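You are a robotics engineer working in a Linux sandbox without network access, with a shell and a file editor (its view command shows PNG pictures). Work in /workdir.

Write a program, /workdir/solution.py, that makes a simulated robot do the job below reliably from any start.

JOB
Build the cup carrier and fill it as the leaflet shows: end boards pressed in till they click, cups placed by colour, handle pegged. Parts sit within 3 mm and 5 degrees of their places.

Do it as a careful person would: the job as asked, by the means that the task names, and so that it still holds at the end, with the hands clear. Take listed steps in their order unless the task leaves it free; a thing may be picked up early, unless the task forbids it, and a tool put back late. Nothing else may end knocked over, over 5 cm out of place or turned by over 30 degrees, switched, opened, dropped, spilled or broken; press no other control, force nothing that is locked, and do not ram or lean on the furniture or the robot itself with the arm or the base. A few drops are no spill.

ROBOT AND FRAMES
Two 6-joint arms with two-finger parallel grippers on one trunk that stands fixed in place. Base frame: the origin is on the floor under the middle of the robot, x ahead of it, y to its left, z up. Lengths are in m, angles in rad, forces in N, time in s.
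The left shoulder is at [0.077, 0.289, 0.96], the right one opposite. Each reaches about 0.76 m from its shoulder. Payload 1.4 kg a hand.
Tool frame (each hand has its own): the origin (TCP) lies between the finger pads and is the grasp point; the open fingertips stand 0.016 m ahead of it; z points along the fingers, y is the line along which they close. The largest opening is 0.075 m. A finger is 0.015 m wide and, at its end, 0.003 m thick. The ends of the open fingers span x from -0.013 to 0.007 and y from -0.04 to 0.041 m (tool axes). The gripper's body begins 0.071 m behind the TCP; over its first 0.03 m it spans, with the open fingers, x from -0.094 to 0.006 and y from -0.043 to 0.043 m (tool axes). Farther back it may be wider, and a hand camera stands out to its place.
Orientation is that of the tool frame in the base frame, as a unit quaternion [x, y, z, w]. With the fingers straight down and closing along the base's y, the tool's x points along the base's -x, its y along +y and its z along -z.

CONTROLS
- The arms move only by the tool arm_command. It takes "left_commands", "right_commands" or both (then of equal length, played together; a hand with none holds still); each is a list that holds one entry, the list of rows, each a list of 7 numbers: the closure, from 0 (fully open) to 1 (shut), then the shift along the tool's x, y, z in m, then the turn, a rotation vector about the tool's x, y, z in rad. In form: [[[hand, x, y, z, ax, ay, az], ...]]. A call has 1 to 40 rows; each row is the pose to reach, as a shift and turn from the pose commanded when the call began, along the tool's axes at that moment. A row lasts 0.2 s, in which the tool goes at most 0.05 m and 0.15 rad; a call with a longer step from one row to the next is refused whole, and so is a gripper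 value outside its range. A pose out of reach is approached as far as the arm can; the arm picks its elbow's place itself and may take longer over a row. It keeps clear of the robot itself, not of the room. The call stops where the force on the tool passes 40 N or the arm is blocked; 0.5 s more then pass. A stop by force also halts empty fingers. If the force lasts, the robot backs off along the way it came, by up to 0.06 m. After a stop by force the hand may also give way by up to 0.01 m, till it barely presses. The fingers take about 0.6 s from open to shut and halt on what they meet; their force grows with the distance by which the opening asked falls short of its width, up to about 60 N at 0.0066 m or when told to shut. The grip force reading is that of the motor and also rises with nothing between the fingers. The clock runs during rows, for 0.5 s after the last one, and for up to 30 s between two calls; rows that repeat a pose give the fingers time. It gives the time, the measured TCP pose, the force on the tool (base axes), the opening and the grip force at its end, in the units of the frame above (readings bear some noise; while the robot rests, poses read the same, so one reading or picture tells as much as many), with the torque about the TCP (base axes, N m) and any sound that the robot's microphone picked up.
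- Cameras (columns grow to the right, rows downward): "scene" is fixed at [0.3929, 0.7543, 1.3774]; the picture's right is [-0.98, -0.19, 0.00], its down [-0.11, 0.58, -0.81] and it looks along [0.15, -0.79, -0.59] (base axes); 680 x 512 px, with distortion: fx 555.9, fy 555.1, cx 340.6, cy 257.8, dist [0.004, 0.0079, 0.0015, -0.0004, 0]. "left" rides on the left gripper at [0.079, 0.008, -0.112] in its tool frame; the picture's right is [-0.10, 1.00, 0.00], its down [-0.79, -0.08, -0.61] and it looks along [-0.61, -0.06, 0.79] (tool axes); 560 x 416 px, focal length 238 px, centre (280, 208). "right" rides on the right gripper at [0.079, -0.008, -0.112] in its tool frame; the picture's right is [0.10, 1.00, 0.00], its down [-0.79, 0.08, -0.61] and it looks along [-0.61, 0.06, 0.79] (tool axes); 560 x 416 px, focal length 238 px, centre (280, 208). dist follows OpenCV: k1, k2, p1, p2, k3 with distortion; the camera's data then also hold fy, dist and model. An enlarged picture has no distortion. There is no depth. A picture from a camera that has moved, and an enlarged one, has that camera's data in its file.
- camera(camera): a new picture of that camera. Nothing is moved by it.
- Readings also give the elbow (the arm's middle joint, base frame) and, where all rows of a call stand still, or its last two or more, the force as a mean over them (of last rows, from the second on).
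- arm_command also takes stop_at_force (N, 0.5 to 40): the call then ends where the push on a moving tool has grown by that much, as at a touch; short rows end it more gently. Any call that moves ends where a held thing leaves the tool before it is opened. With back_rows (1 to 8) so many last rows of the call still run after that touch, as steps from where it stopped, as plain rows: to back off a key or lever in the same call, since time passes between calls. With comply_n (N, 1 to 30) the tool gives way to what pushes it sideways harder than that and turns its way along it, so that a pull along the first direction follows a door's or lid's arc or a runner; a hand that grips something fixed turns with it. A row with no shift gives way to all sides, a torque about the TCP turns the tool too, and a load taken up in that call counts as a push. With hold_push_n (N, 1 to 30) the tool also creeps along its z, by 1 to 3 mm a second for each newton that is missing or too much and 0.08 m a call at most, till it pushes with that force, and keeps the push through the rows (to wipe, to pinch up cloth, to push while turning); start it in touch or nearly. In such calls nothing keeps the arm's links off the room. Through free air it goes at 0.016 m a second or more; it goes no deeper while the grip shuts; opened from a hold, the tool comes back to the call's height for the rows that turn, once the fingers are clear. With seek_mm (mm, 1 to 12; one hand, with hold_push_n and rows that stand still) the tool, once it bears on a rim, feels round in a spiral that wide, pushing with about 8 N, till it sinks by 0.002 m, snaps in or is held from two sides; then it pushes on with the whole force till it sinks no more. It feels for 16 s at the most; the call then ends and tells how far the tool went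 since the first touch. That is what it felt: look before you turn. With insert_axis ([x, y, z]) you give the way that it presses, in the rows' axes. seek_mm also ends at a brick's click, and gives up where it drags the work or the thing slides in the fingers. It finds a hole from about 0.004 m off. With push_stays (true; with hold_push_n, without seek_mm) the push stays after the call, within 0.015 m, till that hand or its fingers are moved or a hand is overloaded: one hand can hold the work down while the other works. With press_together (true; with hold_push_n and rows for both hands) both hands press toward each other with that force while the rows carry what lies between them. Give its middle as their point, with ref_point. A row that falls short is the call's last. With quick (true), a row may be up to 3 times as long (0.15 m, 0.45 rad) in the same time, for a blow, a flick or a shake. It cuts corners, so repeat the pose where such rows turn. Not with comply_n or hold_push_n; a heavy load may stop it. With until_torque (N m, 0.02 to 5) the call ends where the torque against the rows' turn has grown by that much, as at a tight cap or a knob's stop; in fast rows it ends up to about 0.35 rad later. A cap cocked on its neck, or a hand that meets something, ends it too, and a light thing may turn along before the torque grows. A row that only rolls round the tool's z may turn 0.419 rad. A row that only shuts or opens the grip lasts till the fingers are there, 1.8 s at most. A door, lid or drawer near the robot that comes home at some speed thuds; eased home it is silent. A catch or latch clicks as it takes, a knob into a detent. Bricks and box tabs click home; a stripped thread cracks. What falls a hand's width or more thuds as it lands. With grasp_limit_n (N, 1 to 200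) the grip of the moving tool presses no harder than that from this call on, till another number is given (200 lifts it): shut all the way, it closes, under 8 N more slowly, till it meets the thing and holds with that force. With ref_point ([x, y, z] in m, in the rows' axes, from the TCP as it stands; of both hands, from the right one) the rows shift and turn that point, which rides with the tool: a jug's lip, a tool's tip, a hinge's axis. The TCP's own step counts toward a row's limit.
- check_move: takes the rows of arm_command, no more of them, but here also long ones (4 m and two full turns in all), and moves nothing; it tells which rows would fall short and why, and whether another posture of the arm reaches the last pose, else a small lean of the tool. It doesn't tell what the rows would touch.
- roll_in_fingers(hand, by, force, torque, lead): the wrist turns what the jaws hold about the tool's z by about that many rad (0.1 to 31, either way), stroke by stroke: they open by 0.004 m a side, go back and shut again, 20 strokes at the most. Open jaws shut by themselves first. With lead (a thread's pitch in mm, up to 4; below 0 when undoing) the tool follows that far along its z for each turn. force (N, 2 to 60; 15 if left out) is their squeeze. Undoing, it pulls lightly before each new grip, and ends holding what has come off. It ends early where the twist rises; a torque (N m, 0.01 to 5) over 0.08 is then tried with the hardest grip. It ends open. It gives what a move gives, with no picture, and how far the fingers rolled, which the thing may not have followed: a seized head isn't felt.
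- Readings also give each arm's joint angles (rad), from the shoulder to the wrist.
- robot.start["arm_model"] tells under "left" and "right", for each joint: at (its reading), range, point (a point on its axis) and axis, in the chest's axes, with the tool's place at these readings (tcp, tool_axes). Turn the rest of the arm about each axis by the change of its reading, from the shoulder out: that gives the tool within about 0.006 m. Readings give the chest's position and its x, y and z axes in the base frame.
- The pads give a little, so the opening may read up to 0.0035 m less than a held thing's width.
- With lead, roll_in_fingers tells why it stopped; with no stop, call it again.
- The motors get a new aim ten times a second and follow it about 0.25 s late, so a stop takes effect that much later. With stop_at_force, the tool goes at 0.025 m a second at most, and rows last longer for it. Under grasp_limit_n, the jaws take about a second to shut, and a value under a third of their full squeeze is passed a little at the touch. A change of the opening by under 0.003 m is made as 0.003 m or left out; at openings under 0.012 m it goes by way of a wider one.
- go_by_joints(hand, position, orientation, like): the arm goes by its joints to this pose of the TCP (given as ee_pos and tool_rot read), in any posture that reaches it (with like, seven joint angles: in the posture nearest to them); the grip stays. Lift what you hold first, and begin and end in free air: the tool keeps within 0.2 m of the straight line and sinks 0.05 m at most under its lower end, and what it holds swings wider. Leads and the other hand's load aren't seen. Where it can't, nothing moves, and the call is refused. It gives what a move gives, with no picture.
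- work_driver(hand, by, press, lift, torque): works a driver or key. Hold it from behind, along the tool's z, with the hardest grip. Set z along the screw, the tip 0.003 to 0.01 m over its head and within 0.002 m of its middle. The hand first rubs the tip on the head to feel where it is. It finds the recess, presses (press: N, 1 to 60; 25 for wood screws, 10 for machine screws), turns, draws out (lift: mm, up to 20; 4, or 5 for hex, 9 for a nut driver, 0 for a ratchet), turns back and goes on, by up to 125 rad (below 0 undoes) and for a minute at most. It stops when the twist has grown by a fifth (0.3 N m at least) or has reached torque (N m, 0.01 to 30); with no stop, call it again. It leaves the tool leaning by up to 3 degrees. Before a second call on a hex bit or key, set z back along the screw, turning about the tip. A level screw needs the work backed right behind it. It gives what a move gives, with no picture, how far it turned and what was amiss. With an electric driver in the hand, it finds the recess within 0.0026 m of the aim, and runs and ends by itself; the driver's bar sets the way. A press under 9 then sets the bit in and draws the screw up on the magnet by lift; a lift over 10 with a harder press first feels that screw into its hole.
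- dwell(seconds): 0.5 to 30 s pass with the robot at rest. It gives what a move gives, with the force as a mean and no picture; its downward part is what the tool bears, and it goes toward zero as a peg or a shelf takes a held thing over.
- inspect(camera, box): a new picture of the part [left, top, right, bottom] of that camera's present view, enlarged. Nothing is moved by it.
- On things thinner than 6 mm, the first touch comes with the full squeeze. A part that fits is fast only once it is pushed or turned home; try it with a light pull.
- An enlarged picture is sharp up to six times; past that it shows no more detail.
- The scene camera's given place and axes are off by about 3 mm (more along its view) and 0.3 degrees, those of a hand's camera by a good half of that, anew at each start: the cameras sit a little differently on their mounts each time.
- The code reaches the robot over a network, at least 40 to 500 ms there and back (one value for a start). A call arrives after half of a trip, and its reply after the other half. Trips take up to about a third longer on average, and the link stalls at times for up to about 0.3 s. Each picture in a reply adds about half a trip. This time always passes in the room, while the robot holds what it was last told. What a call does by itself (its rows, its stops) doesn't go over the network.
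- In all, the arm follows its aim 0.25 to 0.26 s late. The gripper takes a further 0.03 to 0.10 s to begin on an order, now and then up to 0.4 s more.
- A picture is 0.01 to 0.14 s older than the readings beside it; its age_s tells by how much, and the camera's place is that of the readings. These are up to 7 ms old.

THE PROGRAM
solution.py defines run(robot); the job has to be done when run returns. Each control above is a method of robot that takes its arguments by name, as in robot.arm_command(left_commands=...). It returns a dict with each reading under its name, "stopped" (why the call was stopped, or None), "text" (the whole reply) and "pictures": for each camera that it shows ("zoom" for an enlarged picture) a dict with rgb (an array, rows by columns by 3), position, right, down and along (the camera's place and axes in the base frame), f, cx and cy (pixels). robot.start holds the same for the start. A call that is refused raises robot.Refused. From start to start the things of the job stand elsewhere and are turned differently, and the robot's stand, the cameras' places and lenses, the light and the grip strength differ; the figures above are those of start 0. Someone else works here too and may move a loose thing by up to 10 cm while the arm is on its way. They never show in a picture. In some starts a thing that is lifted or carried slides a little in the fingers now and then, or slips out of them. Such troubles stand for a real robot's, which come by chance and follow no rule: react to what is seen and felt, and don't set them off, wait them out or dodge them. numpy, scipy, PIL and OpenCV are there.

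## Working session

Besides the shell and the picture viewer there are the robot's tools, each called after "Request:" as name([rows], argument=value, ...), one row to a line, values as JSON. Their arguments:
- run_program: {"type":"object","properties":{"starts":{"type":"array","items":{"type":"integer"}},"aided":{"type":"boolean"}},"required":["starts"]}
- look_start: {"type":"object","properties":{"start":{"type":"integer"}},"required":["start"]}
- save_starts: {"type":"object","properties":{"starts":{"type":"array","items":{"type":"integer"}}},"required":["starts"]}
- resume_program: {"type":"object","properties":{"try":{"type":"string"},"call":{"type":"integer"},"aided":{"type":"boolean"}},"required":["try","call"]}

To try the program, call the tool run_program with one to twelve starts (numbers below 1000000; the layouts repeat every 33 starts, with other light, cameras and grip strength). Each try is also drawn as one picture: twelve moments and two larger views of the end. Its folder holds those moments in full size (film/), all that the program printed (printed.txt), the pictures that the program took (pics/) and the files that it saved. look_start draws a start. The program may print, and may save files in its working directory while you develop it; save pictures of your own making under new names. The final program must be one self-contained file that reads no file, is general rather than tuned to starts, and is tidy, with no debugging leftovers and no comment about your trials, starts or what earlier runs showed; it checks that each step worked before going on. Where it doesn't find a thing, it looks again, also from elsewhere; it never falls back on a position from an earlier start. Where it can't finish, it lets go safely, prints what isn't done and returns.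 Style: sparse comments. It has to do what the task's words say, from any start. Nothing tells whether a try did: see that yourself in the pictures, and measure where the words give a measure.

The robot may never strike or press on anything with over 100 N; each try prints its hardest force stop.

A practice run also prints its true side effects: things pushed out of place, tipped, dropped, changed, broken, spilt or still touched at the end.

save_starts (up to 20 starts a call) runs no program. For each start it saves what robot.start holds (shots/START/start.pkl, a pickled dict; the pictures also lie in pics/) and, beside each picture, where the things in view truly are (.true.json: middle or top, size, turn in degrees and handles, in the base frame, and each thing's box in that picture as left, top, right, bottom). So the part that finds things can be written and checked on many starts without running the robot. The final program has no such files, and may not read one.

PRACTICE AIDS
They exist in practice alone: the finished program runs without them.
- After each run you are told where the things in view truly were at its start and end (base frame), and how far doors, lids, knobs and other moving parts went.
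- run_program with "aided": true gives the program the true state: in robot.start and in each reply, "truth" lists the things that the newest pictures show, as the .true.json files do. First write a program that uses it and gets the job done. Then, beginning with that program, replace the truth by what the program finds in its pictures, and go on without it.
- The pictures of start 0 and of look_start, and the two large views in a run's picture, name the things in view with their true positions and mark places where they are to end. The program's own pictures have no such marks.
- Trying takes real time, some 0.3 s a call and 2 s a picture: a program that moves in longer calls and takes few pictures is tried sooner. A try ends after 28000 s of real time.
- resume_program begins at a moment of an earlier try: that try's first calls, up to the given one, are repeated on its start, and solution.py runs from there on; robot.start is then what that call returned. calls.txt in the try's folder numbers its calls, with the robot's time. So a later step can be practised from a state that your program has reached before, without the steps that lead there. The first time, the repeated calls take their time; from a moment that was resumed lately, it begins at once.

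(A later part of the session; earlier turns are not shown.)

```bash
cd /workdir/dev; cat src/g_survey.py src/h_stock.py src/i_space.py src/j_grasps.py
```

```text
# ---------------------------------------------------------------- the first look round

SURVEY = [(0.35, 0.10, 1.01, -10, 6, 0), (0.44, 0.12, 1.04, -15, 28, 0), (0.46, 0.30, 1.04, 0, 28, 0),
          (0.36, 0.34, 1.01, 5, 0, 0), (0.42, 0.24, 0.98, -90, 12, 0), (0.40, 0.12, 1.0, 60, 0, -20),
          (0.33, 0.36, 1.0, -50, 35, 0)]
PARKED = (0.28, 0.48, 1.0, 0, 0, 0)


def stance(hand, numbers):
    return hanging(*np.multiply(numbers, [1, hand.side, 1, hand.side, 1, hand.side]))


def calibrate(hands, base, sightings):
    """Fits the arms' errors and the base's place to sightings (hand, joints, camera pose from the base, doubt)."""
    start = base.T
    weights = [np.linalg.cholesky(inv(0.3 * doubt + np.diag(spread(0.4, 0.4, 0.07, 0.07) ** 2))).T
               for *_, doubt in sightings]

    def misses(x):
        for hand, errors in zip(hands, x[3:].reshape(2, -1)):
            hand.set_errors(errors)
        base.T = start @ flat(*x[:3] * 0.03, 0)
        return np.r_[np.concatenate([keep * W @ twist(inv(base.T @ seen) @ hand.pose_at(q) @ hand.eye.T)
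                                     for (hand, q, seen, _), W, keep in zip(sightings, weights, kept)]), x]

    kept, x = np.ones(len(sightings)), np.zeros(3 + 2 * len(ERRORS))
    while True:
        x = least_squares(misses, x, method='lm', ftol=1e-3).x
        errors = norm(misses(x)[:-len(x)].reshape(-1, 6), axis=1)
        spy('calibration', errors.round(1), round(x @ x))  #DBG
        if errors.max() < 6:
            return kept.sum(), x @ x
        kept[errors.argmax()] = 0


def sighting(hand, q, view, base):
    fit = Fit([view], [base], [base], {view.eye: spread(15, 15, 2, 2)})
    if evidence([view], [base], [base], fit) > 0.65 and fit.support([base])[1] > 40:
        return [(hand, q, inv(base.T) @ view.eye.T, fit.covariance)]
    return []


def survey(hands, base):
    """Takes pictures all over the table, and learns from the base in them how each arm is off."""
    shots, sightings = [], []
    for hand in hands:
        hand.slack = np.eye(4)
        hand.jump(stance(hand, PARKED))
    for hand in hands:
        for numbers in SURVEY:
            hand.jump(stance(hand, numbers))
            shots.append((hand, hand.q, hand.view().freeze()))
        hand.jump(stance(hand, PARKED))
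    for hand in hands:
        for _, q, view in (shot for shot in shots if shot[0] is hand):
            found = Node('base', BASE)
            if search([view], found, [found], [], ANYWHERE * [0.8, 0.45], 0.014, math.pi, spread(15, 15, 4, 5), 3) > 0.75:
                if not sightings:
                    base.T = flat(*found.T[:2, 3], yaw_of(found.T))
                found.T = found.T @ turn(z=0 if found.T[:, 0] @ base.T[:, 0] > 0 else math.pi)
                sightings += sighting(hand, q, view, found)
            if sum(s[0] is hand for s in sightings) > 1:
                break
    for final in (False, False, True):
        if len({s[0] for s in sightings}) < 2:
            return None
        kept, strain = calibrate(hands, base, sightings)
        for hand, q, view in shots:
            view.eye.T = hand.pose_at(q) @ hand.eye.T
        if not final:
            sightings = [s for shot in shots for s in sighting(*shot, base)]
    for hand in hands:
        hand.refresh()
    fair = kept >= max(7, len(sightings) - 2) and strain < 90 and min(
        sum(s[0] is hand for s in sightings) for hand in hands) > 2
    return [view for *_, view in shots] if fair else None
# ---------------------------------------------------------------- what is on the table

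SEEN = 0.45
LOOSE = spread(3, 0, 0, 2)
IN_RACK = np.array([2 * MM, 0.5 * MM, 0, 1.5 * DEG, 0, 0.4 * DEG])

# The ways in which a thing may rest: its pose over its foot, the level that shows best (mm), its period in yaw.
RESTS = {BASE: [(shift(), 14, 180)], BAR: [(shift(z=8 * MM), 12, 180)], STAND: [(shift(), 29, 180)],
         PEG: [(shift(z=6.8 * MM) @ turn(y=math.pi / 2), 7, 360), (shift(z=30 * MM), 48, 0)],
         CROSS: [(shift(), 30, 180)], **{shape: [(shift(), 66, 0)] for shape in CUPS.values()}}


def loose(name, shape, T=None):
    return Node(name, shape, RESTS.get(shape, [[None]])[0][0], Node('foot', T=T, play=LOOSE))


def seated(T, parent, play):
    node = Node('seat', T=T, parent=parent, play=play)
    node.seat = T
    return node


def hunt(views, node, known, bounds):
    """Looks for a loose thing; tells the evidence for the place that it gives it."""
    found = []
    for node.T, level, period in RESTS[node.shape]:
        worth = search(views, node.parent, [node], known, bounds, level * MM, period * DEG, spread(8, 0, 0, 8))
        found.append((worth, node.T, node.parent.T))
    worth, node.T, node.parent.T = max(found, key=first)
    return worth


def find_leaflet(views, leaflet, known, bounds):
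    best = 0, None
    spots = lattice(bounds)
    white = overhead(views, 'white', spots, TABLE + 5 * MM, known)
    cloth = np.maximum(overhead(views, 'cloth', spots, TABLE, known), 0)
    for yaw in np.arange(-40, 41, 1.5):
        strip = np.zeros((231, 231), np.float32)
        strip[116:126, 10:221] = 1 / 2110
        strip = cv2.warpAffine(strip, cv2.getRotationMatrix2D((115, 115), yaw, 1), strip.shape)
        score = cv2.filter2D(white, -1, strip) + cv2.filter2D(cloth, -1, strip[::-1, ::-1].copy())
        k = np.unravel_index(score.argmax(), score.shape)
        best = max(best, (score[k], flat(*spots[k], yaw * DEG)), key=first)
    if best[0] > 0:
        leaflet.parent.T = best[1]
        Fit(views, [leaflet], known, {leaflet.parent: spread(10, 0, 0, 3)})
    return best[0]


class Stock:
    """The things of the job, as the survey's pictures show them."""

    def __init__(self, views, base):
        self.bounds, self.base = table_bounds(views), base
        self.rack = loose('rack', RACK)
        names = ['long slat'] * 3 + ['cross slat'] * 2 + ['end board'] * 2
        self.plates = [Node(name, shape, parent=seated(shift(0, (k - 3) * 36 * MM, 6 * MM), self.rack.parent, IN_RACK))
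                       for k, (name, shape) in enumerate(zip(names, [LONG] * 3 + [CROSS] * 2 + [END] * 2))]
        self.cups = [loose(hue + ' cup', CUPS[hue]) for hue in ('green', 'blue', 'white') for _ in range(2)]
        self.bar, self.stand = loose('handle bar', BAR), loose('peg block', STAND)
        self.leaflet, self.pegs = loose('leaflet', LEAFLET), [loose('peg', PEG) for _ in range(2)]
        self.things, self.all = [base], [base]
        self.enter(search(views, self.rack.parent, self.plates, self.things, self.bounds, 0.04, 2 * math.pi),
                   self.rack, *self.plates)
        self.enter(find_leaflet(views, self.leaflet, self.things, self.bounds), self.leaflet)
        for node in [*self.cups, self.bar, self.stand, *self.pegs]:
            self.enter(hunt(views, node, self.things, self.bounds), node)

    def enter(self, worth, *nodes):
        spy(nodes[0].name, round(worth, 2), nodes[0].middle())  #DBG
        self.all += nodes
        self.things += nodes if worth > SEEN else ()
# ---------------------------------------------------------------- where a hand can go

FAR_OFF = 0.03
TIGHT = 3.5 * MM


class Space:
    """How far a hand, with what it carries, stays from the things, the table and the rest of the robot."""

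    def __init__(self, hand, things, other=None):
        self.hand, self.shyness = hand, 0.035
        self.things = tree_of(*(n.dots() for n in things))
        self.other = other and tree_of(*(n.dots() for n in other.body))
        self.trunk = tree_of(TRUNK.dots)

    def arm(self, q):
        return np.vstack([apply(T, s.dots) for s, T in zip(LIMBS, self.hand.limbs_at(q))])

    def apart(self, q, hull):
        """How much farther from the other arm this one is than it has to be."""
        return min(nearest(self.other, apply(self.hand.pose_at(q), hull[::3]), self.shyness),
                   nearest(self.other, self.arm(q), max(self.shyness, 0.025)))

    def gap(self, q, hull, floor=TABLE):
        X, arm = apply(self.hand.pose_at(q), hull), self.arm(q)
        return min(X[:, 2].min() - floor, nearest(self.things, X), nearest(self.things, arm),
                   nearest(self.trunk, np.vstack([X[::3], arm[-len(LIMBS[2].dots):]]), 0.014),
                   self.apart(q, hull) if self.other else FAR_OFF)

    def passes(self, path, hull, least):
        legs = [np.linspace(a, b, int(abs(b - a) @ [30, 30, 25, 18, 15, 8]) + 2) for a, b in zip(path, path[1:])]
        return all(self.gap(q, hull) >= least for q in sorted(np.vstack([path[0], *legs]), key=lambda q: q[1] * 977 % 1))


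def tree_of(*clouds):
    return cKDTree(np.vstack(clouds), balanced_tree=False, compact_nodes=False)


def nearest(tree, X, margin=0.0):
    bound = FAR_OFF + margin
    for points in (X[::13], X):
        bound = min(bound, tree.query(points, distance_upper_bound=bound)[0].min())
    return bound - margin


def raised(hand, q, height):
    """Joint angles that take the tool straight up, or as nearly so as the wrist allows."""
    T = shift(z=height) @ hand.pose_at(q)
    outward = np.cross(unit((T[:3, 3] - hand.limbs_at(q)[0][:3, 3]) * [1, 1, 0]), EZ)
    tilts = [pose(T[:3, 3], pose(r=outward * a)[:3, :3] @ T[:3, :3]) for a in np.arange(0, 0.9, 0.03)]
    joints, margin = hand.joints_for(np.array(tilts))
    return joints[np.argmax(margin > 0.03)] if margin.max() > 0.03 else q


def route(space, start, goal, hull):
    """A clear way as up to three legs of joint-space stations (up, across, down), or None."""
    random, gaps = np.random.default_rng(0), [space.gap(q, hull) for q in (start, goal)]
    columns = [[q] + [raised(space.hand, q, h) for h in (0.035, 0.07, 0.11, 0.15, 0.2)] for q in (start, goal)]
    for least in (0.025, 0.015, 0.008):
        if space.passes([start, goal], hull, least if min(gaps) > least else 0.012):
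            return [], [goal], []
        ups, downs = ([column[:k + 1] for k, q in enumerate(column) if space.gap(q, hull) >= least
                       and space.passes(column[:k + 1], hull, min(0.6 * gap, gap - 2 * MM, least))]
                      for column, gap in zip(columns, gaps))
        pairs = sorted(itertools.product(ups, downs), key=lambda p: len(p[0]) + len(p[1]))
        for k, (up, down) in enumerate(pairs + pairs[::-1][:3] * 12):
            via = (up[-1] + down[-1]) / 2 + (k >= len(pairs)) * random.normal([0, -0.3, 0, 0.1, 0, 0], 0.25)
            across = [np.clip(via, Q_LOW + 0.03, Q_HIGH - 0.03), down[-1]]
            if space.passes([up[-1], *across], hull, least):
                return up[1:], across, down[-2::-1]
    return None
# ---------------------------------------------------------------- how each part is taken and put in

class Grasp:
    """The tool's pose on a part, its width there, and the openings for taking it and for leaving it in its seat."""

    def __init__(self, T, width, cost, fitting=True, *, spare):
        self.T, self.width, self.cost, self.fitting = T, width * MM, cost, fitting
        self.wide, self.narrow = (width + np.array(spare)) * MM


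class Kind:
    """How a part is handled; lengths are in mm.

    `pinches` (x, z, closing axis, width) are where it may be taken from any side, `turns` is its symmetry,
    `mouths` are the distances from home at which it meets an opening, `push` is the force that seats it,
    `play` how loosely it then sits and `leeway` how far off any of its corners may end."""

    def __init__(self, grasps, pinches, spare, squeeze, turns, mouths, push, play, leeway, way=-EZ):
        self.grasps = [Grasp(*grasp, spare=spare) for grasp in grasps]
        self.spare, self.squeeze = spare, squeeze
        self.turns = np.array([turn(z=2 * math.pi * k / turns) for k in range(turns)])
        self.mouths, self.push, self.way = np.array(mouths) * MM, push, way
        self.play, self.leeway = np.r_[np.array(play[:3]) * MM, np.array(play[3:]) * DEG], leeway * MM
        self.close_grasps = [Grasp(*grasp, spare=[spare[1]] * 2) for grasp in grasps]
        self.odd_grasps = [grasp for pinch in pinches for grasp in all_round(*pinch)]


def all_round(x, z, axis, width):
    site = shift(x * MM, 0, z * MM) @ {'x': turn(z=math.pi / 2), 'y': np.eye(4), 'z': turn(x=math.pi / 2)}[axis]
    return [Grasp(site @ turn(y=angle * DEG) @ turn(z=roll) @ shift(z=(depth - 16) * MM), width,
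                  4 + abs(x) / 50 - depth / 3, False, spare=(16, 16))
            for angle in range(0, 360, 18) for roll in (0, math.pi) for depth in (0, 2.2, 5, 9)]


def by_the_tips(x, low, lean, heading=0):
    """A grasp whose lower fingertip corner is at the height `low`, with the tips' middle at x along its heading."""
    T = hanging(0, 0, 0, 0, lean)
    tips = apply(T, [[6.5 * MM, 0, 16 * MM], [-5 * MM, 0, 16 * MM]])
    return turn(z=heading * DEG) @ shift(x * MM - tips[:, 0].mean(), 0, low * MM - tips[:, 2].min()) @ T


HOVER = 0.045
CUP = Kind([(by_the_tips(-3 + lean / 5, low, lean), 48.6, abs(lean - 12) / 20 + (low - 49) / 7)
            for low, leans in ((49, (0, 12, 25)), (56, (-12, 0, 12, 23, 34, 44))) for lean in leans]
           + [(by_the_tips(-3 + lean / 5, 50, lean), 48.6, lean / 20, False) for lean in (53, 62)],
           [(0, 22, 'y', 46), (0, 52, 'y', 48)], (18, 6), 25, 24, [42], 0, (2, 2, 0.5, 0.3, 0.3, 0), 1.9)
KINDS = {
    LONG: Kind([(by_the_tips(x, low, lean), 6, abs(x) / 30 + abs(lean - 5) / 25 + (low - 21) / 5)
                for x, low in ((0, 21), (-62, 26), (0, 28), (58, 26)) for lean in (-15, 0, 10, 20, 32, 42)],
               [(x, z, 'y', 6) for x in (0, 62) for z in (14, 36)] + [(95, 14, 'y', 6)]
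               + [(x, 25, 'z', 50) for x in (0, 62)],
               (18, 14), 200, 2, [8], 5, (0.8, 0.5, 0.7, 3, 0.4, 0.3), 2.8),
    CROSS: Kind([(by_the_tips(x - 6 + lean / 3 + (28 - low) / 2, low, lean), 8, 1 + abs(lean - 5) / 25 + (low - 21) / 4)
                 for x in (-31, 31) for low, leans in ((21, (-5, 5, 18)), (27, (-15, -5, 5, 18, 30, 42)))
                 for lean in leans]
                + [(by_the_tips(x, 22, lean), 8, 2, False) for x, lean in ((55, -10), (58, 0), (64, 15), (-55, 45))],
                [(31, 14, 'y', 8), (31, 28, 'y', 8), (62, 31, 'y', 8), (0, 31, 'y', 8), (40, 21, 'z', 42)],
                (10, 10), 200, 2, [42, 21], 8, (0.8, 0.6, 0.8, 1.5, 0.5, 0.5), 2.5),
    END: Kind([(by_the_tips(-4 + lean / 3, low, lean), 8, abs(lean - 5) / 20 + 0.3 * (low < 90))
               for low in (72, 96) for lean in (-15, -7, 0, 8, 16, 26)]
              + [(by_the_tips(-3 + lean / 4, 103, lean, 90), 37, 1.5 + abs(lean - 15) / 20)
                 for lean in (-10, 0, 10, 20, 30, 40)],
              [(31, 16, 'y', 8), (60, 40, 'y', 8), (25, 62, 'y', 8), (0, 100, 'y', 8), (0, 112, 'x', 37)],
              (13, 13), 200, 2, [42, 21, 8], 32, (0.5, 0.5, 0.7, 0.6, 0.3, 0.3), 3),
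    BAR: Kind([(by_the_tips(-109 + lean / 30, -5.5, lean), 14, abs(lean - 35) / 15) for lean in (35, 42)]
              + [(by_the_tips(108, -5.5, lean, 180), 14, abs(lean) / 15) for lean in (-20, -10, 0, 10)]
              + [(by_the_tips(x, -5.5, lean), 14, abs(x) / 50 + lean / 30, False)
                 for x in (-100, -50, 0) for lean in (0, 15, 30, 42)],
              [(x, 0, axis, width) for x in (0, 50, 92) for axis, width in (('y', 14), ('z', 16))],
              (22, 12), 200, 2, [219, 33], 0, (4, 0.6, 0.7, 1.5, 0.3, 0.3), 1.8, EX),
    PEG: Kind([(hanging(0, 0, 19 * MM, 0, lean) @ shift(x=0.5 * MM, z=-11.5 * MM), 13.6, abs(lean) / 60)
               for lean in (-120, -105, -90, -72, -58, -48, -20, 0, 20, 40, 48, 58, 68, 78, 90, 105, 120)]
              + [(hanging(0, 0, z * MM, 0, lean) @ turn(z=roll * DEG) @ shift(z=-11.5 * MM), width, 2, False)
                 for z, lean, roll, width in ((6, 90, 0, 13.6), (6, -90, 0, 13.6), (6, 120, 0, 13.6),
                                              (0.5, 90, 90, 49), (0.5, 90, -90, 49))],
              [(0, 12, 'y', 13.6)], (13, 8), 40, 24, [24], 0, (0.5, 0.5, 3, 1, 1, 0), 2),
    **{shape: CUP for shape in CUPS.values()}}

# The leaflet: where the parts go on the base, and the pegs on the bar.
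PLACES = {
    LONG: [shift(0, y * MM, 6 * MM) for y in (-PITCH, 0, PITCH)],
    CROSS: [flat(x * MM, 0, math.pi / 2, 14 * MM) for x in (-31, 31)],
    END: [flat(x * MM, 0, math.pi / 2, 6 * MM) for x in (-93, 93)],
    **{CUPS[hue]: [shift(x * MM, 31 * MM, 14 * MM), shift(-x * MM, -31 * MM, 14 * MM)]
       for hue, x in (('blue', -PITCH), ('green', PITCH), ('white', 0))},
    BAR: [shift(z=(6 + HOLE_Z) * MM)],
    PEG: [shift(x * MM, 0, 8 * MM) for x in (-PEG_X, PEG_X)]}


class Option:
    """One way to be at a part: its pose as the grasp takes it, and the joint angles along the stroke that leads there."""

    def __init__(self, part, joints, cost):
        self.part, self.joints, self.cost, self.gap = part, joints, cost, None


def alike(shape, poses):
    """All the poses that a part can't be told apart in; a lying peg is also taken a little from the side."""
    turns = KINDS[shape].turns
    if shape is PEG and poses[0][2, 2] < 0.7:
        level = [T @ turn(z=math.atan2(T[2, 1], T[2, 0])) for T in poses]
        return np.array([T @ turn(z=(half + roll) * DEG) for T in level for half in (0, 180) for roll in (0, -12, 12)])
    return np.array([T @ R for T in poses for R in turns])


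def way_up(tool):
    """The steepest way up along which the fingers come off what is between them."""
    return unit(EZ - tool[..., 2:3, 1] * tool[..., :3, 1] - 0.01 * tool[..., :3, 2] * abs(tool[..., 2:3, 1]))


def strokes(shape, poses, grasp, fitting):
    """The tool's poses on its way to each of the part's poses, from home backward."""
    kind = KINDS[shape]
    length = kind.mouths[0] + 0.02 if fitting else HOVER
    backs = length * (-poses[:, :3, :3] @ kind.way if fitting else way_up(poses @ grasp.T))
    tools = np.repeat((poses @ grasp.T)[:, None], int(length / 0.04) + 2, 1)
    tools[..., :3, 3] += np.linspace(0, 1, tools.shape[1])[:, None] * backs[:, None]
    return tools


def awkwardness(hand, tools):
    joints, margin = hand.joints_for(tools)
    margin, wrist = margin.min(-1), abs(joints[..., 4:] - [math.pi / 2, 0]).max(-2)
    return joints, np.where(margin > 0.06, 10 * np.maximum(0.3 - margin, 0) + wrist @ [0.8, 0.3], np.inf)


def tightness(gap):
    return np.inf if gap < TIGHT else 0.025 / gap - 0.025 / FAR_OFF


def lowness(height):
    return np.inf if height < -MM else 0.6 * max(0, 2 - height / MM)


def reach(spaces, shape, poses, fitting=False, only=None, grasps=None):
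    """For each (hand, grasp) that can get at a part in one of these poses, the best way of doing so."""
    poses, grasps, found = alike(shape, poses), grasps or KINDS[shape].grasps, {}
    for space, grasp in [(s, g) for s in spaces for g in dict.fromkeys(grasps + [s.hand.grasp] * bool(s.hand.load))]:
        if fitting > grasp.fitting or (only is not None and (space.hand, grasp) not in only):
            continue
        hull = hull_at(grasp.narrow if fitting else grasp.wide)
        choices = [Option(*o) for o in zip(poses, *awkwardness(space.hand, strokes(shape, poses, grasp, fitting)))]
        while (best := min(choices, key=lambda o: o.cost)).cost < np.inf and best.gap is None:
            best.gap = space.gap(best.joints[0], hull, TABLE - 0.02)
            if best.gap > TIGHT:
                best.gap = min([best.gap] + [space.gap(q, hull, TABLE - 0.02) for q in best.joints[1:]])
            best.cost += tightness(best.gap) + lowness(apply(best.part @ grasp.T, hull)[:, 2].min() - TABLE)
        if best.cost < np.inf:
            found[space.hand, grasp] = best
    return found


def pair(picks, puts):
    """The best (cost, hand, grasp, pick, put) with one grasp for both."""
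    plans = [(pick.cost + grasp.cost + puts[hand, grasp].cost, hand, grasp, pick, puts[hand, grasp])
             for (hand, grasp), pick in picks.items() if (hand, grasp) in puts]
    return min(plans, key=first, default=(np.inf, None, None, None, None))


def outlook(places, shape, T, partners, around=None):
    """For each of many places on the table, the least cost of getting at a part that is at T in its frame.

    `partners` gives the (hand, grasp) in question and what each costs elsewhere; `around` holds what is in the way."""
    fitting, best, fixed = around is not None, np.full(len(places), np.inf), {}
    for (hand, grasp), extra in partners.items():
        tools = strokes(shape, alike(shape, [T]), grasp, fitting)
        if grasp not in fixed:
            hulls = [apply(tool, hull_at(grasp.narrow if fitting else grasp.wide)) for tool in tools[:, 0]]
            fixed[grasp] = np.array([tightness(nearest(around, X)) if fitting else lowness(X[:, 2].min())
                                     for X in hulls])
        clear = fixed[grasp] < np.inf
        if clear.any():
            costs = awkwardness(hand, places[:, None, None] @ tools[clear][:, [0, -1]])[1] + fixed[grasp][clear]
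            best = np.minimum(best, costs.min(1) + grasp.cost + extra)
    return best


class Floor:
    """How much room the things and the table's edges leave at each spot of the table."""

    def __init__(self, things, bounds):
        self.bounds = bounds
        self.tree = tree_of(np.unique(np.round(np.vstack([n.dots() for n in things])[:, :2] / CELL), axis=0) * CELL)

    def room(self, places, outline):
        X = np.einsum('pij,kj->pki', places[:, :2, :3], outline) + places[:, None, :2, 3]
        edges = np.minimum(X - self.bounds[0], self.bounds[1] - X).min((1, 2)) + 0.008
        return np.minimum(self.tree.query(X, distance_upper_bound=0.08)[0].min(1), edges)

    def places(self, bounds, gap, yaws, outline, least):
        spots = itertools.product(*(np.arange(lo, hi, gap) for lo, hi in np.transpose(bounds)), yaws)
        places = np.array([flat(*spot) for spot in spots])
        return places[self.room(places, outline) > least]


def sparse(X, gap):
    return X[np.unique(np.round(X[:, :2] / gap), axis=0, return_index=True)[1]]
```

```bash
cd /workdir/dev; cat src/k_cell.py
```

```text
# ---------------------------------------------------------------- the two hands among the things

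SLIPS = [shift(z=(10 + z) * MM) @ turn(y=a * DEG) @ shift(z=-10 * MM) for a in (0, -7, 7, -18, 18, -35, 35) for z in (0, 13)]
IN_PLANE = np.array([1, 0, 1, 0, 1, 0])
SLIPPING = np.array([6 * MM, 1 * MM, 6 * MM, 0.7 * DEG, 6 * DEG, 0.7 * DEG])


def has_slid(T, least):
    """Whether a pose differs from none by more than so many mm or degrees."""
    return max(norm(twist(T)[:3]) / MM, norm(twist(T)[3:]) / DEG) > least


class Cell:
    """Moves the hands about and keeps what is known of the things up to date."""

    def __init__(self, robot):
        self.hands = [Hand(robot, 'left', 1), Hand(robot, 'right', -1)]
        self.things, self.stock, self.bounds = [], [], ANYWHERE
        self.home = set()

    def other(self, hand):
        return self.hands[hand is self.hands[0]]

    def family(self, node):
        """The things that share a foot with this one, and so move with it."""
        return [n for n in self.things if n.chain()[-1] is node.chain()[-1]]

    def space(self, hand, without=(), shy=True):
        things = [n for n in self.things if n not in (*without, hand.load)]
        return Space(hand, things, self.other(hand) if shy else None)

    def spaces(self, *without):
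        return [self.space(hand, without, shy=False) for hand in self.hands]

    def way_to(self, hand, goal):
        hull, space = hull_at(hand.width), self.space(hand)
        if hand.load:
            hull = np.vstack([hull, apply(inv(hand.tool.T), hand.load.dots())])
        legs = route(space, hand.q, goal, hull)
        if legs is None and (apart := space.apart(hand.q, hull)) < 0.01:
            space.shyness += apart - 0.01
            legs = route(space, hand.q, goal, hull)
        return legs

    def follow(self, hand, legs):
        for leg, pace in zip(legs, (0.6, 1, 0.45)):
            if leg:
                start = hand.q
                hand.drive(leg, pace)
                if hand.adrift and leg is legs[1]:
                    hand.jump(hand.aim)
                if norm(hand.tool.T[:3, 3] - hand.pose_at(leg[-1])[:3, 3]) > 0.035 and not hand.adrift:
                    hand.drive(leg[-2::-1] + [start], 0.5)
                    raise Upset(f'the {hand.name} hand was held up on its way')

    def try_travel(self, hand, goal):
        legs = self.way_to(hand, goal)
        if legs is not None:
            spy('travel', hand.name, [len(leg) for leg in legs])  #DBG
            self.follow(hand, legs)
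        return legs is not None

    def travel(self, hand, goal):
        hand.slack = between(np.eye(4), hand.slack, 0.6)
        hand.refresh()
        if not self.try_travel(hand, goal):
            self.park(self.other(hand))
            if not self.try_travel(hand, goal):
                raise Upset(f'the {hand.name} hand has no clear way')

    def parked(self, hand):
        return norm(hand.tool.T[:3, 3] - stance(hand, PARKED)[:3, 3]) < 0.04

    def park(self, hand):
        if not self.parked(hand) and not self.try_travel(hand, backward(hand.side, stance(hand, PARKED))[0]):
            raise Upset(f'the {hand.name} hand has no clear way back')

    def make_room(self, hand, joints):
        space = self.space(hand)
        space.things = space.other
        if min(space.gap(q, hull_at(OPEN), 0) for q in joints) < 0.018:
            self.park(self.other(hand))

    def look(self, sights, subject, guesses=()):
        """Takes a picture for each (hand, points to show) and fits the hands and the things near them to these."""
        views = [hand.view(focus, self.other(hand).body) for hand, focus in sights]
        spy_look(self, views, sights, subject, guesses)  #DBG
        return self.match(views, sights, subject, guesses)

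    def match(self, views, sights, subject, guesses):
        centre = np.vstack([focus for _, focus in sights]).mean(0)
        nodes = [n for n in self.things if n.shape is not LEAFLET and norm(n.middle() - centre) < n.shape.radius + 0.12]
        free = {m: m.play for n in nodes + [hand.tool for hand, _ in sights] for m in n.chain() if m.play is not None}
        before = {n: n.T for n in free}
        priors = {n: T for n, T in before.items() if n.seat is None}
        held = any(hand.load is subject for hand in self.hands)

        def attempt(start, stages):
            settle(start)
            fit = Fit(views, nodes, self.things, free, stages, priors)
            shares = [fit.support(nodes, view)[0] for view in views]
            merit = np.mean(shares) + 0.5 * fit.support([subject])[0] - 2e-4 * fit.cost
            return merit, min(shares), fit, {n: n.T for n in free}

        tries = [attempt(before, FINE), attempt(before, COARSE)]
        if max(tries, key=first)[1] < 0.7 or max(tries, key=first)[2].support([subject])[0] < 0.55:
            tries.append(attempt(before, WIDE))
        _, _, fit, poses = max(tries, key=first)
        settle(poses)
        share = fit.support([subject])[0]
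        if held and share < max(0.55, subject.share - 0.05):
            guesses = SLIPS
        if self.reconsider(views, subject, guesses, held, share):
            _, _, fit, poses = attempt({n: n.T for n in free}, FINE)
        spy('look', [round(v.zoom, 1) for v in views], [round(fit.support(nodes, v)[0], 2) for v in views], round(fit.cost), *[tw(inv(before[h.tool]) @ h.tool.T) for h, _ in sights], [round(t[0], 2) for t in tries], round(share, 2), [round(fit.support([subject], v)[0], 2) for v in views])  #DBG
        spy_fit(self, views, fit, subject)  #DBG
        subject.share = fit.support([subject])[0]
        for node in nodes:
            family = self.family(node)
            if node is family[0] and node.shape not in (RACK, STAND) and node.chain()[-1].name == 'foot':
                astray = fit.support(family)[1] > 15 and evidence(views, family, self.things, fit) < 0.25
            else:
                astray = node is subject and fit.support([node])[1] > 15 and subject.share < 0.3
            if astray:
                settle(before)
                raise Upset(f'the {node.name} is not where it was', None if held and node is subject else node)
        for hand in self.hands:
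            hand.trust()
        return fit

    def reconsider(self, views, part, guesses, held, share):
        """Tries other ways in which a part may sit in its seat or in the fingers; tells whether one is better."""
        seat, tries = part.parent, [(share + 0.04, part.parent.T)]
        for guess in guesses:
            seat.T = seat.seat @ guess
            fit = Fit(views, [part], self.things, {seat: SLIPPING if held else seat.play}, COARSE, held and {seat: seat.T})
            share, count = fit.support([part])
            tries.append((share * (count > 15 and (not held or has_slid(inv(seat.seat) @ seat.T, 5))), seat.T))
        seat.T = max(tries, key=first)[1]
        better = seat.T is not tries[0][1]
        if better and held:
            seat.seat = untwist(twist(seat.T) * IN_PLANE)
        if better: spy('reconsidered', tw(tries[0][1]), tw(seat.T), [round(t[0], 2) for t in tries])  #DBG
        return better

    def watch(self, hand, points, worker_joints):
        """Takes a hand to where its camera sees the points from another side than the working hand's does."""
        worker, centre = self.other(hand), points.mean(0)
        ghosts = [n for q in worker_joints for n in worker.ghost(q)]
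        own = unit(centre - worker.eye.world()[:3, 3])
        eye, hull = hand.eye.T, hull_at(hand.width)
        ahead = [shift(*-(eye[:3, 3] + distance * unit(np.array([-0.24, side, 1]))))
                 for distance in (0.25, 0.3, 0.37) for side in (-0.4, 0, 0.4)]
        tools = np.array([hanging(*centre, heading, lean, sway) for heading in range(-120, 121, 15)
                          for lean in (10, 25, 40, 52, 63) for sway in (-20, 0, 20)])
        tools = np.vstack([(tools[:, None] @ np.array(ahead)).reshape(-1, 4, 4), [hand.tool.T]])
        joints, margin = hand.joints_for(tools)
        sight = centre - (tools @ eye)[:, :3, 3]
        cost = (2 * abs(unit(sight) @ own) ** 2 + 4 * norm(sight, axis=1) + 2 * abs(unit(sight)[:, 2] + 0.5)
                + 0.1 * abs(joints - hand.q).sum(1))
        cost[-1] -= 0.3
        space, choices = self.space(hand, shy=False), []
        space.other = tree_of(*(n.dots() for n in ghosts))
        for k in [k for k in np.argsort(cost) if margin[k] > 0.1][:500]:
            if len(choices) > 5 and cost[k] > min(choices)[0]:
                break
            if space.gap(joints[k], hull) > 0.02:
                hand.tool.T = tools[k]
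                choices.append((cost[k] + 4 - 4 * hand.lens.sees(points, self.things + ghosts[:7], 6 * MM).mean(), k))
        hand.refresh()
        for _, k in sorted(choices)[:8]:
            spy('watch', round(_, 1), k, sight[k])  #DBG
            if k == len(tools) - 1 or self.try_travel(hand, joints[k]):
                return True
        self.park(hand)
        return False

    def outlooks(self, spot):
        """Pictures from the free hands: from where they are, then from the stances that face the spot best."""
        hands = [hand for hand in self.hands if not hand.load]
        stances = [(hand, stance(hand, numbers)) for hand in hands for numbers in SURVEY]
        stances.sort(key=lambda s: norm(apply(inv(s[1] @ s[0].eye.T), spot) * [1, 1, 0.5]))
        for hand, T in [(min(hands, key=lambda h: norm(h.tool.T[:3, 3] - spot)), None)] + stances:
            if T is not None:
                goal = backward(hand.side, T)[0]
                self.make_room(hand, [goal])
                if not self.try_travel(hand, goal):
                    continue
                hand.slack = np.eye(4)
                hand.refresh()
            yield hand.view(hiders=self.other(hand).body).freeze()

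    def find_again(self, node):
        """Looks for a thing, with all that rests on it, first near where it was and then all over the table."""
        foot = node.chain()[-1]
        family = [n for n in self.stock if n.chain()[-1] is foot]
        known = [n for n in self.things if n not in family]
        spot, views = foot.T[:3, 3], []
        near = np.clip(spot[:2] + [[-0.16], [0.16]], *self.bounds) if node in self.things else self.bounds
        for view in self.outlooks(spot):
            views.append(view)
            bounds, was = near if len(views) < 6 else self.bounds, {node: node.T, foot: foot.T}
            if len(family) == 1 and node.shape in RESTS:
                worth = hunt(views, node, known, bounds)
            else:
                wood = [n for n in family if n.shape.hue == 'wood']
                worth = search(views, foot, wood, known, bounds, 0.04 if len(wood) > 2 else 0.014, 2 * math.pi)
            spy('again', node.name, len(views), round(worth, 2), node.middle())  #DBG
            spy_views(views, family, known)  #DBG
            if worth > max(SEEN, 0.65 - 0.04 * len(views)):
                self.things += [n for n in family if n not in self.things]
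                return
            settle(was)
        raise Failed(f'the {node.name} was not found')
```

```bash
cd /workdir/dev; cat src/l_handling.py
```

```text
# ---------------------------------------------------------------- taking, fitting and putting down

IN_HAND = np.array([3 * MM, 1 * MM, 3 * MM, 0.7 * DEG, 3 * DEG, 0.7 * DEG])
CUP_IN_HAND = np.array([2 * MM, 1 * MM, 2 * MM, 0.4 * DEG, 0.4 * DEG, 0.4 * DEG])
LEANS = [turn(x=a * DEG) for a in (-5, 5)]


def relabel(part, T):
    """Gives a part another of the poses that it can't be told apart in."""
    spin, node = inv(part.world()) @ T, part if part.parent.seat is None else part.parent
    node.T = node.T @ spin
    if node.seat is not None:
        node.seat = node.seat @ spin


class Handling(Cell):
    def approach(self, part, hand, grasp, pick):
        """Brings the open hand over a part and looks at it, and at what is round it, from there."""
        relabel(part, pick.part)
        self.make_room(hand, pick.joints[[0, -1]])
        hand.open(grasp.wide)
        self.travel(hand, pick.joints[-1])
        self.look([(hand, np.vstack([corners(part) + 0.06 * d for d in (EX, EY, -EX, -EY)]))], part)
        hand.slide(pose(0.75 * HOVER * way_up(hand.tool.T)) @ part.world() @ grasp.T)
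        self.look([(hand, corners(part))], part)

    def grip(self, part, hand, grasp, T, back):
        """Eases the open hand onto a part that is at T, and shuts it."""
        opening = (1 - hand.closure) * OPEN
        for distance in (0.02, 0.02, 0):
            target = pose(distance * back) @ T @ grasp.T
            if norm(np.cross(target[:3, 3] - hand.tool.T[:3, 3], back)) > 1.5 * MM or not distance:
                hand.slide(target, 0.25)
        spy('at', tw(inv(T @ grasp.T) @ hand.tool.T))  #DBG
        hand.shut(KINDS[part.shape].squeeze)
        spy('shut', hand.width, tw(inv(T @ grasp.T) @ hand.tool.T))  #DBG
        if abs(hand.width - grasp.width + MM) > 3.5 * MM:
            self.let_go(hand, opening, back)
            raise Upset(f'the {part.name} was missed')

    def let_go(self, hand, width, back=None):
        hand.load = None
        hand.relax()
        hand.open(width)
        hand.slide(pose(HOVER * (way_up(hand.tool.T) if back is None else back)) @ hand.tool.T, 0.25)

    def hold(self, part, hand, grasp):
        off = twist(inv(hand.tool.T) @ part.world() @ grasp.T) * IN_PLANE
        part.parent = seated(untwist(off), hand.tool, CUP_IN_HAND if KINDS[part.shape] is CUP else IN_HAND)
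        part.T, part.share, hand.load, hand.grasp = inv(grasp.T), 1.0, part, grasp

    def check_hold(self, hand):
        """Where a look has shown that the part slid in the fingers, the plan has to be made anew."""
        part, slid = hand.load, untwist(twist(hand.load.parent.T) * IN_PLANE)
        if has_slid(slid, 8):
            self.hold(part, hand, Grasp(inv(slid @ part.T), hand.grasp.width / MM, 2, hand.grasp.fitting,
                                        spare=KINDS[part.shape].spare))
            raise Upset(f'the {part.name} slid in the fingers')

    def take(self, part, hand, grasp, pick):
        self.approach(part, hand, grasp, pick)
        up = way_up(hand.tool.T)
        self.grip(part, hand, grasp, part.world(), up)
        self.hold(part, hand, grasp)
        hand.slide(pose(HOVER * up) @ hand.tool.T, free=False)

    def lower(self, hand, option):
        """Brings what the hand holds down onto the bare table."""
        part = hand.load
        self.make_room(hand, option.joints[[0, -1]])
        self.travel(hand, option.joints[-1])
        self.look([(hand, np.vstack([corners(part), corners(part, option.part)]))], part)
        self.check_hold(hand)
        for height in (0.015, 0.002):
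            hand.slide(shift(z=height) @ option.part @ inv(part.world()) @ hand.tool.T, 0.2, free=height > 0.01)
        hand.press(-3.5 * EZ)

    def set_down(self, hand, option):
        part = hand.load
        self.lower(hand, option)
        heading = math.atan2(*part.world()[1::-1, 2]) if part.shape is PEG else yaw_of(option.part)
        part.parent = Node('foot', T=flat(*part.world()[:2, 3], heading), play=LOOSE)
        part.T = RESTS[part.shape][0][0]
        self.let_go(hand, hand.grasp.wide)
        self.look([(hand, corners(part))], part)

    def hand_over(self, giver, joints, grasp, spin, start):
        """Holds a part out in the air, where the other hand, coming from the joint angles `start`, takes it."""
        part, taker = giver.load, self.other(giver)
        self.park(taker)
        self.travel(giver, joints)
        taker.open(grasp.wide)
        if not self.try_travel(taker, start):
            raise Upset(f'the {taker.name} hand has no clear way')
        for distance in (0.035, None):
            self.look([(hand, corners(part)) for hand in self.hands], part)
            if distance:
                taker.slide(part.world() @ spin @ grasp.T @ shift(z=-distance), 0.25)
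        self.grip(part, taker, grasp, part.world() @ spin, -taker.tool.T[:3, 2])
        part.T = part.T @ spin
        self.hold(part, taker, grasp)
        self.let_go(giver, giver.grasp.wide, -giver.tool.T[:3, 2])
        self.park(giver)

    def drag(self, handle, hand, grasp, pick, stations):
        """Slides the carrier over the table through the stations, by one of its own parts."""
        foot = handle.chain()[-1]
        start = foot.T
        self.make_room(hand, hand.joints_for(stations @ inv(start) @ pick.part @ grasp.T)[0])
        self.approach(handle, hand, grasp, pick)
        self.grip(handle, hand, grasp, handle.world() @ upright(handle.parent), EZ)
        hold = inv(foot.T) @ hand.tool.T
        tools = stations @ inv(start) @ foot.T @ hold
        try:
            hand.drive(hand.joints_for(tools)[0], 0.25, -3 * EZ, free=False)
            lag = levelled(tools[-1] @ inv(hold)) @ inv(levelled(hand.tool.T @ inv(hold)))
            spy('dragged', tw(inv(tools[-1]) @ hand.tool.T), hand.force)  #DBG
            hand.slide(between(tools[-1], lag @ tools[-1], 0.8), 0.2, -3 * EZ, free=False)
            spy('dragged', tw(inv(tools[-1]) @ hand.tool.T), hand.force)  #DBG
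            hand.relax()
        finally:
            foot.T = levelled(hand.tool.T @ inv(hold))
            self.let_go(hand, grasp.narrow)
        self.look([(hand, corners(self.family(handle)[0]))], handle, LEANS[:2 * (handle.shape is LONG)])

    def rake(self, bar, hand, joints, T):
        """Draws the shut fingers through the joints, so that they bring the bar to about T."""
        self.make_room(hand, joints)
        hand.open(0)
        self.travel(hand, joints[0])
        tools = inv(bar.world()) @ np.array([hand.pose_at(q) for q in joints[1:]])
        self.look([(hand, corners(bar))], bar)
        tools = bar.world() @ tools
        for tool in (shift(z=0.022) @ tools[0], tools[0]):
            hand.slide(tool, 0.25)
        hand.drive(np.clip(hand.joints_for(tools[1:])[0], Q_LOW, Q_HIGH), 0.25, free=False)
        bar.parent.T = T @ inv(bar.T)
        hand.open(OPEN)
        self.find_again(bar)


def misfit(part, goal=None):
    """How far each corner of a part, or each end of a round one's axis, is from its place, in that place's axes."""
    X = part.shape.corners * ([0, 0, 1] if len(KINDS[part.shape].turns) > 2 else 1)
    goal = part.parent.parent.world() @ part.parent.seat if goal is None else goal
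    return apply(inv(goal) @ part.world(), X) - X


def upright(seat):
    """What would turn a seated part back to how it should stand, leaving it where it is."""
    return pose(r=(inv(seat.T) @ seat.seat)[:3, :3])


class Fitting:
    """Puts a part into its seat, or sets it right there, while the other hand looks on."""

    def __init__(self, cell, part, hand, grasp, seat):
        self.cell, self.part, self.hand, self.grasp, self.seat = cell, part, hand, grasp, seat
        self.kind, self.watched = KINDS[part.shape], False

    def goal(self, depth=0.0):
        return self.seat.parent.world() @ self.seat.seat @ pose(-self.kind.way * depth)

    def inward(self):
        return self.goal()[:3, :3] @ self.kind.way

    def aim(self, depth):
        hold = inv(self.part.world()) @ self.hand.tool.T if self.hand.load else self.grasp.T
        return self.goal(depth) @ pose(self.bias(depth)) @ hold

    def bias(self, depth):
        """A cup comes down clear of the end board, a cross slat meets leaning long slats, a peg centres the bar."""
        to_seat = self.seat.seat[:3, :3].T
        if self.kind is CUP and depth > 0.055:
            return to_seat @ EX * -0.11 * self.seat.seat[0, 3]
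        if self.part.shape is CROSS and depth > 0.012:
            slats = [n for n in self.cell.family(self.seat) if n.shape is LONG]
            offsets = [wrap(apply(inv(self.goal()) @ n.world(), [0, 0, 0.029])[0], PITCH * MM) for n in slats]
            return EX * (min(offsets) + max(offsets)) / 2
        if self.part.shape is PEG and depth < 0.012:
            return to_seat @ EX * -misfit(self.seat.parent)[:, 0].mean()
        return np.zeros(3)

    def depth(self):
        return -(misfit(self.part, self.goal()) @ self.kind.way).mean()

    def aside(self):
        """How far the leading end is off its line."""
        shape, way = self.part.shape, self.kind.way
        leading = misfit(self.part, self.goal())[shape.corners @ way > shape.centre @ way]
        return norm(np.cross(leading - self.bias(self.depth()), way), axis=1).max()

    def sits(self):
        return self.clicked() and norm(misfit(self.part) - self.bias(0), axis=1).max() < self.kind.leeway

    def clicked(self):
        if self.part.shape is not END or 'snap' in self.hand.heard:
            self.cell.home.add(self.part)
        return self.part in self.cell.home

    def watch(self, depth):
        shape, hand = self.part.shape, self.hand
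        leading = shape.dots[np.argsort(-shape.dots @ self.kind.way)[:len(shape.dots) // 4:len(shape.dots) // 200 + 1]]
        joints = hand.joints_for(np.array([self.aim(depth + 0.01), self.aim(depth / 2), self.aim(0)]))[0]
        self.watched = self.cell.watch(self.cell.other(hand), apply(self.goal(depth), leading), joints)

    def look(self, guesses=()):
        focus = np.vstack([corners(self.part), corners(self.part, self.goal())])
        hands = [self.hand, self.cell.other(self.hand)][:1 + self.watched]
        self.cell.look([(hand, focus) for hand in hands], self.part, guesses)
        self.note('seen', tw(self.part.parent.T if self.hand.load else np.eye(4)))  #DBG

    def note(self, word, *more):  #DBG
        spy('    ', word, tw(inv(self.goal()) @ self.part.world()), self.hand.force, *more)  #DBG

    def close_in(self, depth, aside, along, goes):
        """Small moves scatter, so they are repeated till the readings are near enough (mm)."""
        for _ in range(goes):
            if self.aside() < aside * MM and abs(self.depth() - depth) < along * MM:
                break
            self.hand.slide(self.aim(depth), 0.15)
            self.note('again')  #DBG

    def line_up(self, depth):
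        if self.aside() > 0.025:
            raise Upset(f'the {self.part.name} has strayed from its seat')
        self.hand.slide(self.aim(depth), 0.2)
        self.look()
        self.close_in(depth, 1.4, 3, 2)

    def enter(self, mouth, vigour):
        """One go at an opening: line up, move in softly, and jiggle where the part stands on the rim."""
        self.line_up(mouth + 5 * MM)
        self.hand.slide(self.aim(mouth - (10 if self.kind is CUP else 5) * MM), 0.15, free=False)
        self.note('in')  #DBG
        if self.depth() > mouth - 4 * MM:
            self.hand.shake(2.5 * self.inward(), vigour)
            self.note('shaken')  #DBG
        if self.part.shape in (BAR, PEG):
            self.look()

    def next_mouth(self):
        """The opening that the part has yet to enter, or 0; a peg sticks as soon as its tip is in."""
        lead = 0.5 * MM if self.part.shape is PEG and self.aside() < 1.8 * MM else 4 * MM
        return max([0, *self.kind.mouths[self.kind.mouths < self.depth() + lead]])

    def centre_cup(self, attempt):
        if self.depth() > 6 * MM:
            self.line_up(4 * MM)
        self.close_in(0.3 * MM, 0.9, 1.2, 8)
        self.look()
        return self.aside() < (1.2 + 0.2 * attempt) * MM and self.depth() < 2 * MM

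    def work_in(self, attempt):
        """A tight peg goes in bit by bit, under a push that grows only while it stands still."""
        hand, push = self.hand, 4
        hand.shut(200)
        for k in range(40):
            before = self.depth()
            if before < 0.7 * MM or push > (30 if before < 0.019 else 18):
                break
            hand.slide(self.aim(max(before - 3 * MM, 0)), 0.15, push * self.inward(), free=False)
            self.note('step', push)  #DBG
            push += 2 * (before - self.depth() < 1.2 * MM)
            if k % 4 == 3:
                self.look()
        hand.press(min(push + 4 + 3 * attempt, 33) * self.inward())
        hand.press(np.zeros(3))
        self.look()
        if self.aside() > MM:
            self.close_in(0, 0.8, 3, 4)
            self.look()
        return self.depth() < 1.2 * MM and self.aside() < 1.5 * MM

    def push_home(self, attempt):
        hand, push = self.hand, self.kind.push
        hand.slide(self.aim(0), 0.15, free=not push)
        self.note('down')  #DBG
        if self.depth() > 3 * MM:
            hand.shake(3 * self.inward())
        if push:
            hand.press(min(push * (1 + 0.6 * attempt), push + 3 * attempt + 9 * (push < 30)) * self.inward())
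            self.note('pressed')  #DBG
            hand.press(np.zeros(3))
        else:
            self.close_in(0, 3, 0.7, 6)
        self.look()
        return abs(self.depth()) < (2 * MM if push else MM) and self.clicked()

    def insert(self):
        """Works the part through its openings; tells whether it is past the last of them."""
        home = self.centre_cup if self.kind is CUP else self.work_in if self.part.shape is PEG else self.push_home
        goes, last = 0, None
        for _ in range(24):
            mouth = self.next_mouth()
            goes = goes + 1 if mouth == last else 0
            if goes > (7 if mouth else 3):
                break
            try:
                if mouth != last and mouth and self.part.shape is BAR:
                    self.watch(mouth)
                last = mouth
                if mouth:
                    self.enter(mouth, min(1 + 0.1 * goes, 1.4))
                elif home(goes):
                    break
            except Stopped:
                pass
        return not mouth

    def release(self):
        off = twist(inv(self.goal()) @ self.part.world())
        play = 1.5 * self.kind.play + np.r_[abs(self.kind.way), 0, 0, 0]
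        self.seat.T = self.seat.seat @ untwist(np.clip(off, -play, play))
        self.part.parent, self.part.T = self.seat, np.eye(4)
        self.cell.let_go(self.hand, self.grasp.narrow, -self.inward())
        self.look(LEANS[:2 * (self.part.shape is LONG)])
        spy('SITS', self.part.name, norm(misfit(self.part) - self.bias(0), axis=1).max())  #DBG

    def grip_again(self):
        T = self.part.world() @ upright(self.seat)
        self.cell.grip(self.part, self.hand, self.grasp, T, -self.inward())
        self.cell.hold(self.part, self.hand, self.grasp)
        self.look()

    def work(self):
        hand, sag = self.hand, self.hand.sag
        self.watch(self.kind.mouths[0] if hand.load else 0)
        self.look()
        if hand.load:
            self.cell.check_hold(hand)
        for _ in range(4):
            if not hand.load:
                if self.sits():
                    break
                self.grip_again()
            if not self.insert():
                raise Upset(f'the {self.part.name} does not go in')
            hand.sag = (sag + hand.sag) / 2
            self.release()

    def run(self):
        """After a trouble the part is left where it is if it is well in, and else drawn out again."""
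        hand, hover = self.hand, self.kind.mouths[0] + 0.02
        self.cell.travel(hand, hand.joints_for(self.aim(hover))[0])
        hand.heard = ''
        try:
            self.work()
        except Upset as upset:
            if hand.load and upset.lost is not hand.load:
                if self.depth() < self.kind.mouths[-1] - 6 * MM and self.aside() < 5 * MM:
                    self.release()
                elif self.depth() < hover - 8 * MM:
                    hand.slide(pose((self.depth() - hover) * self.inward()) @ hand.tool.T, 0.2, free=False)
            raise
```

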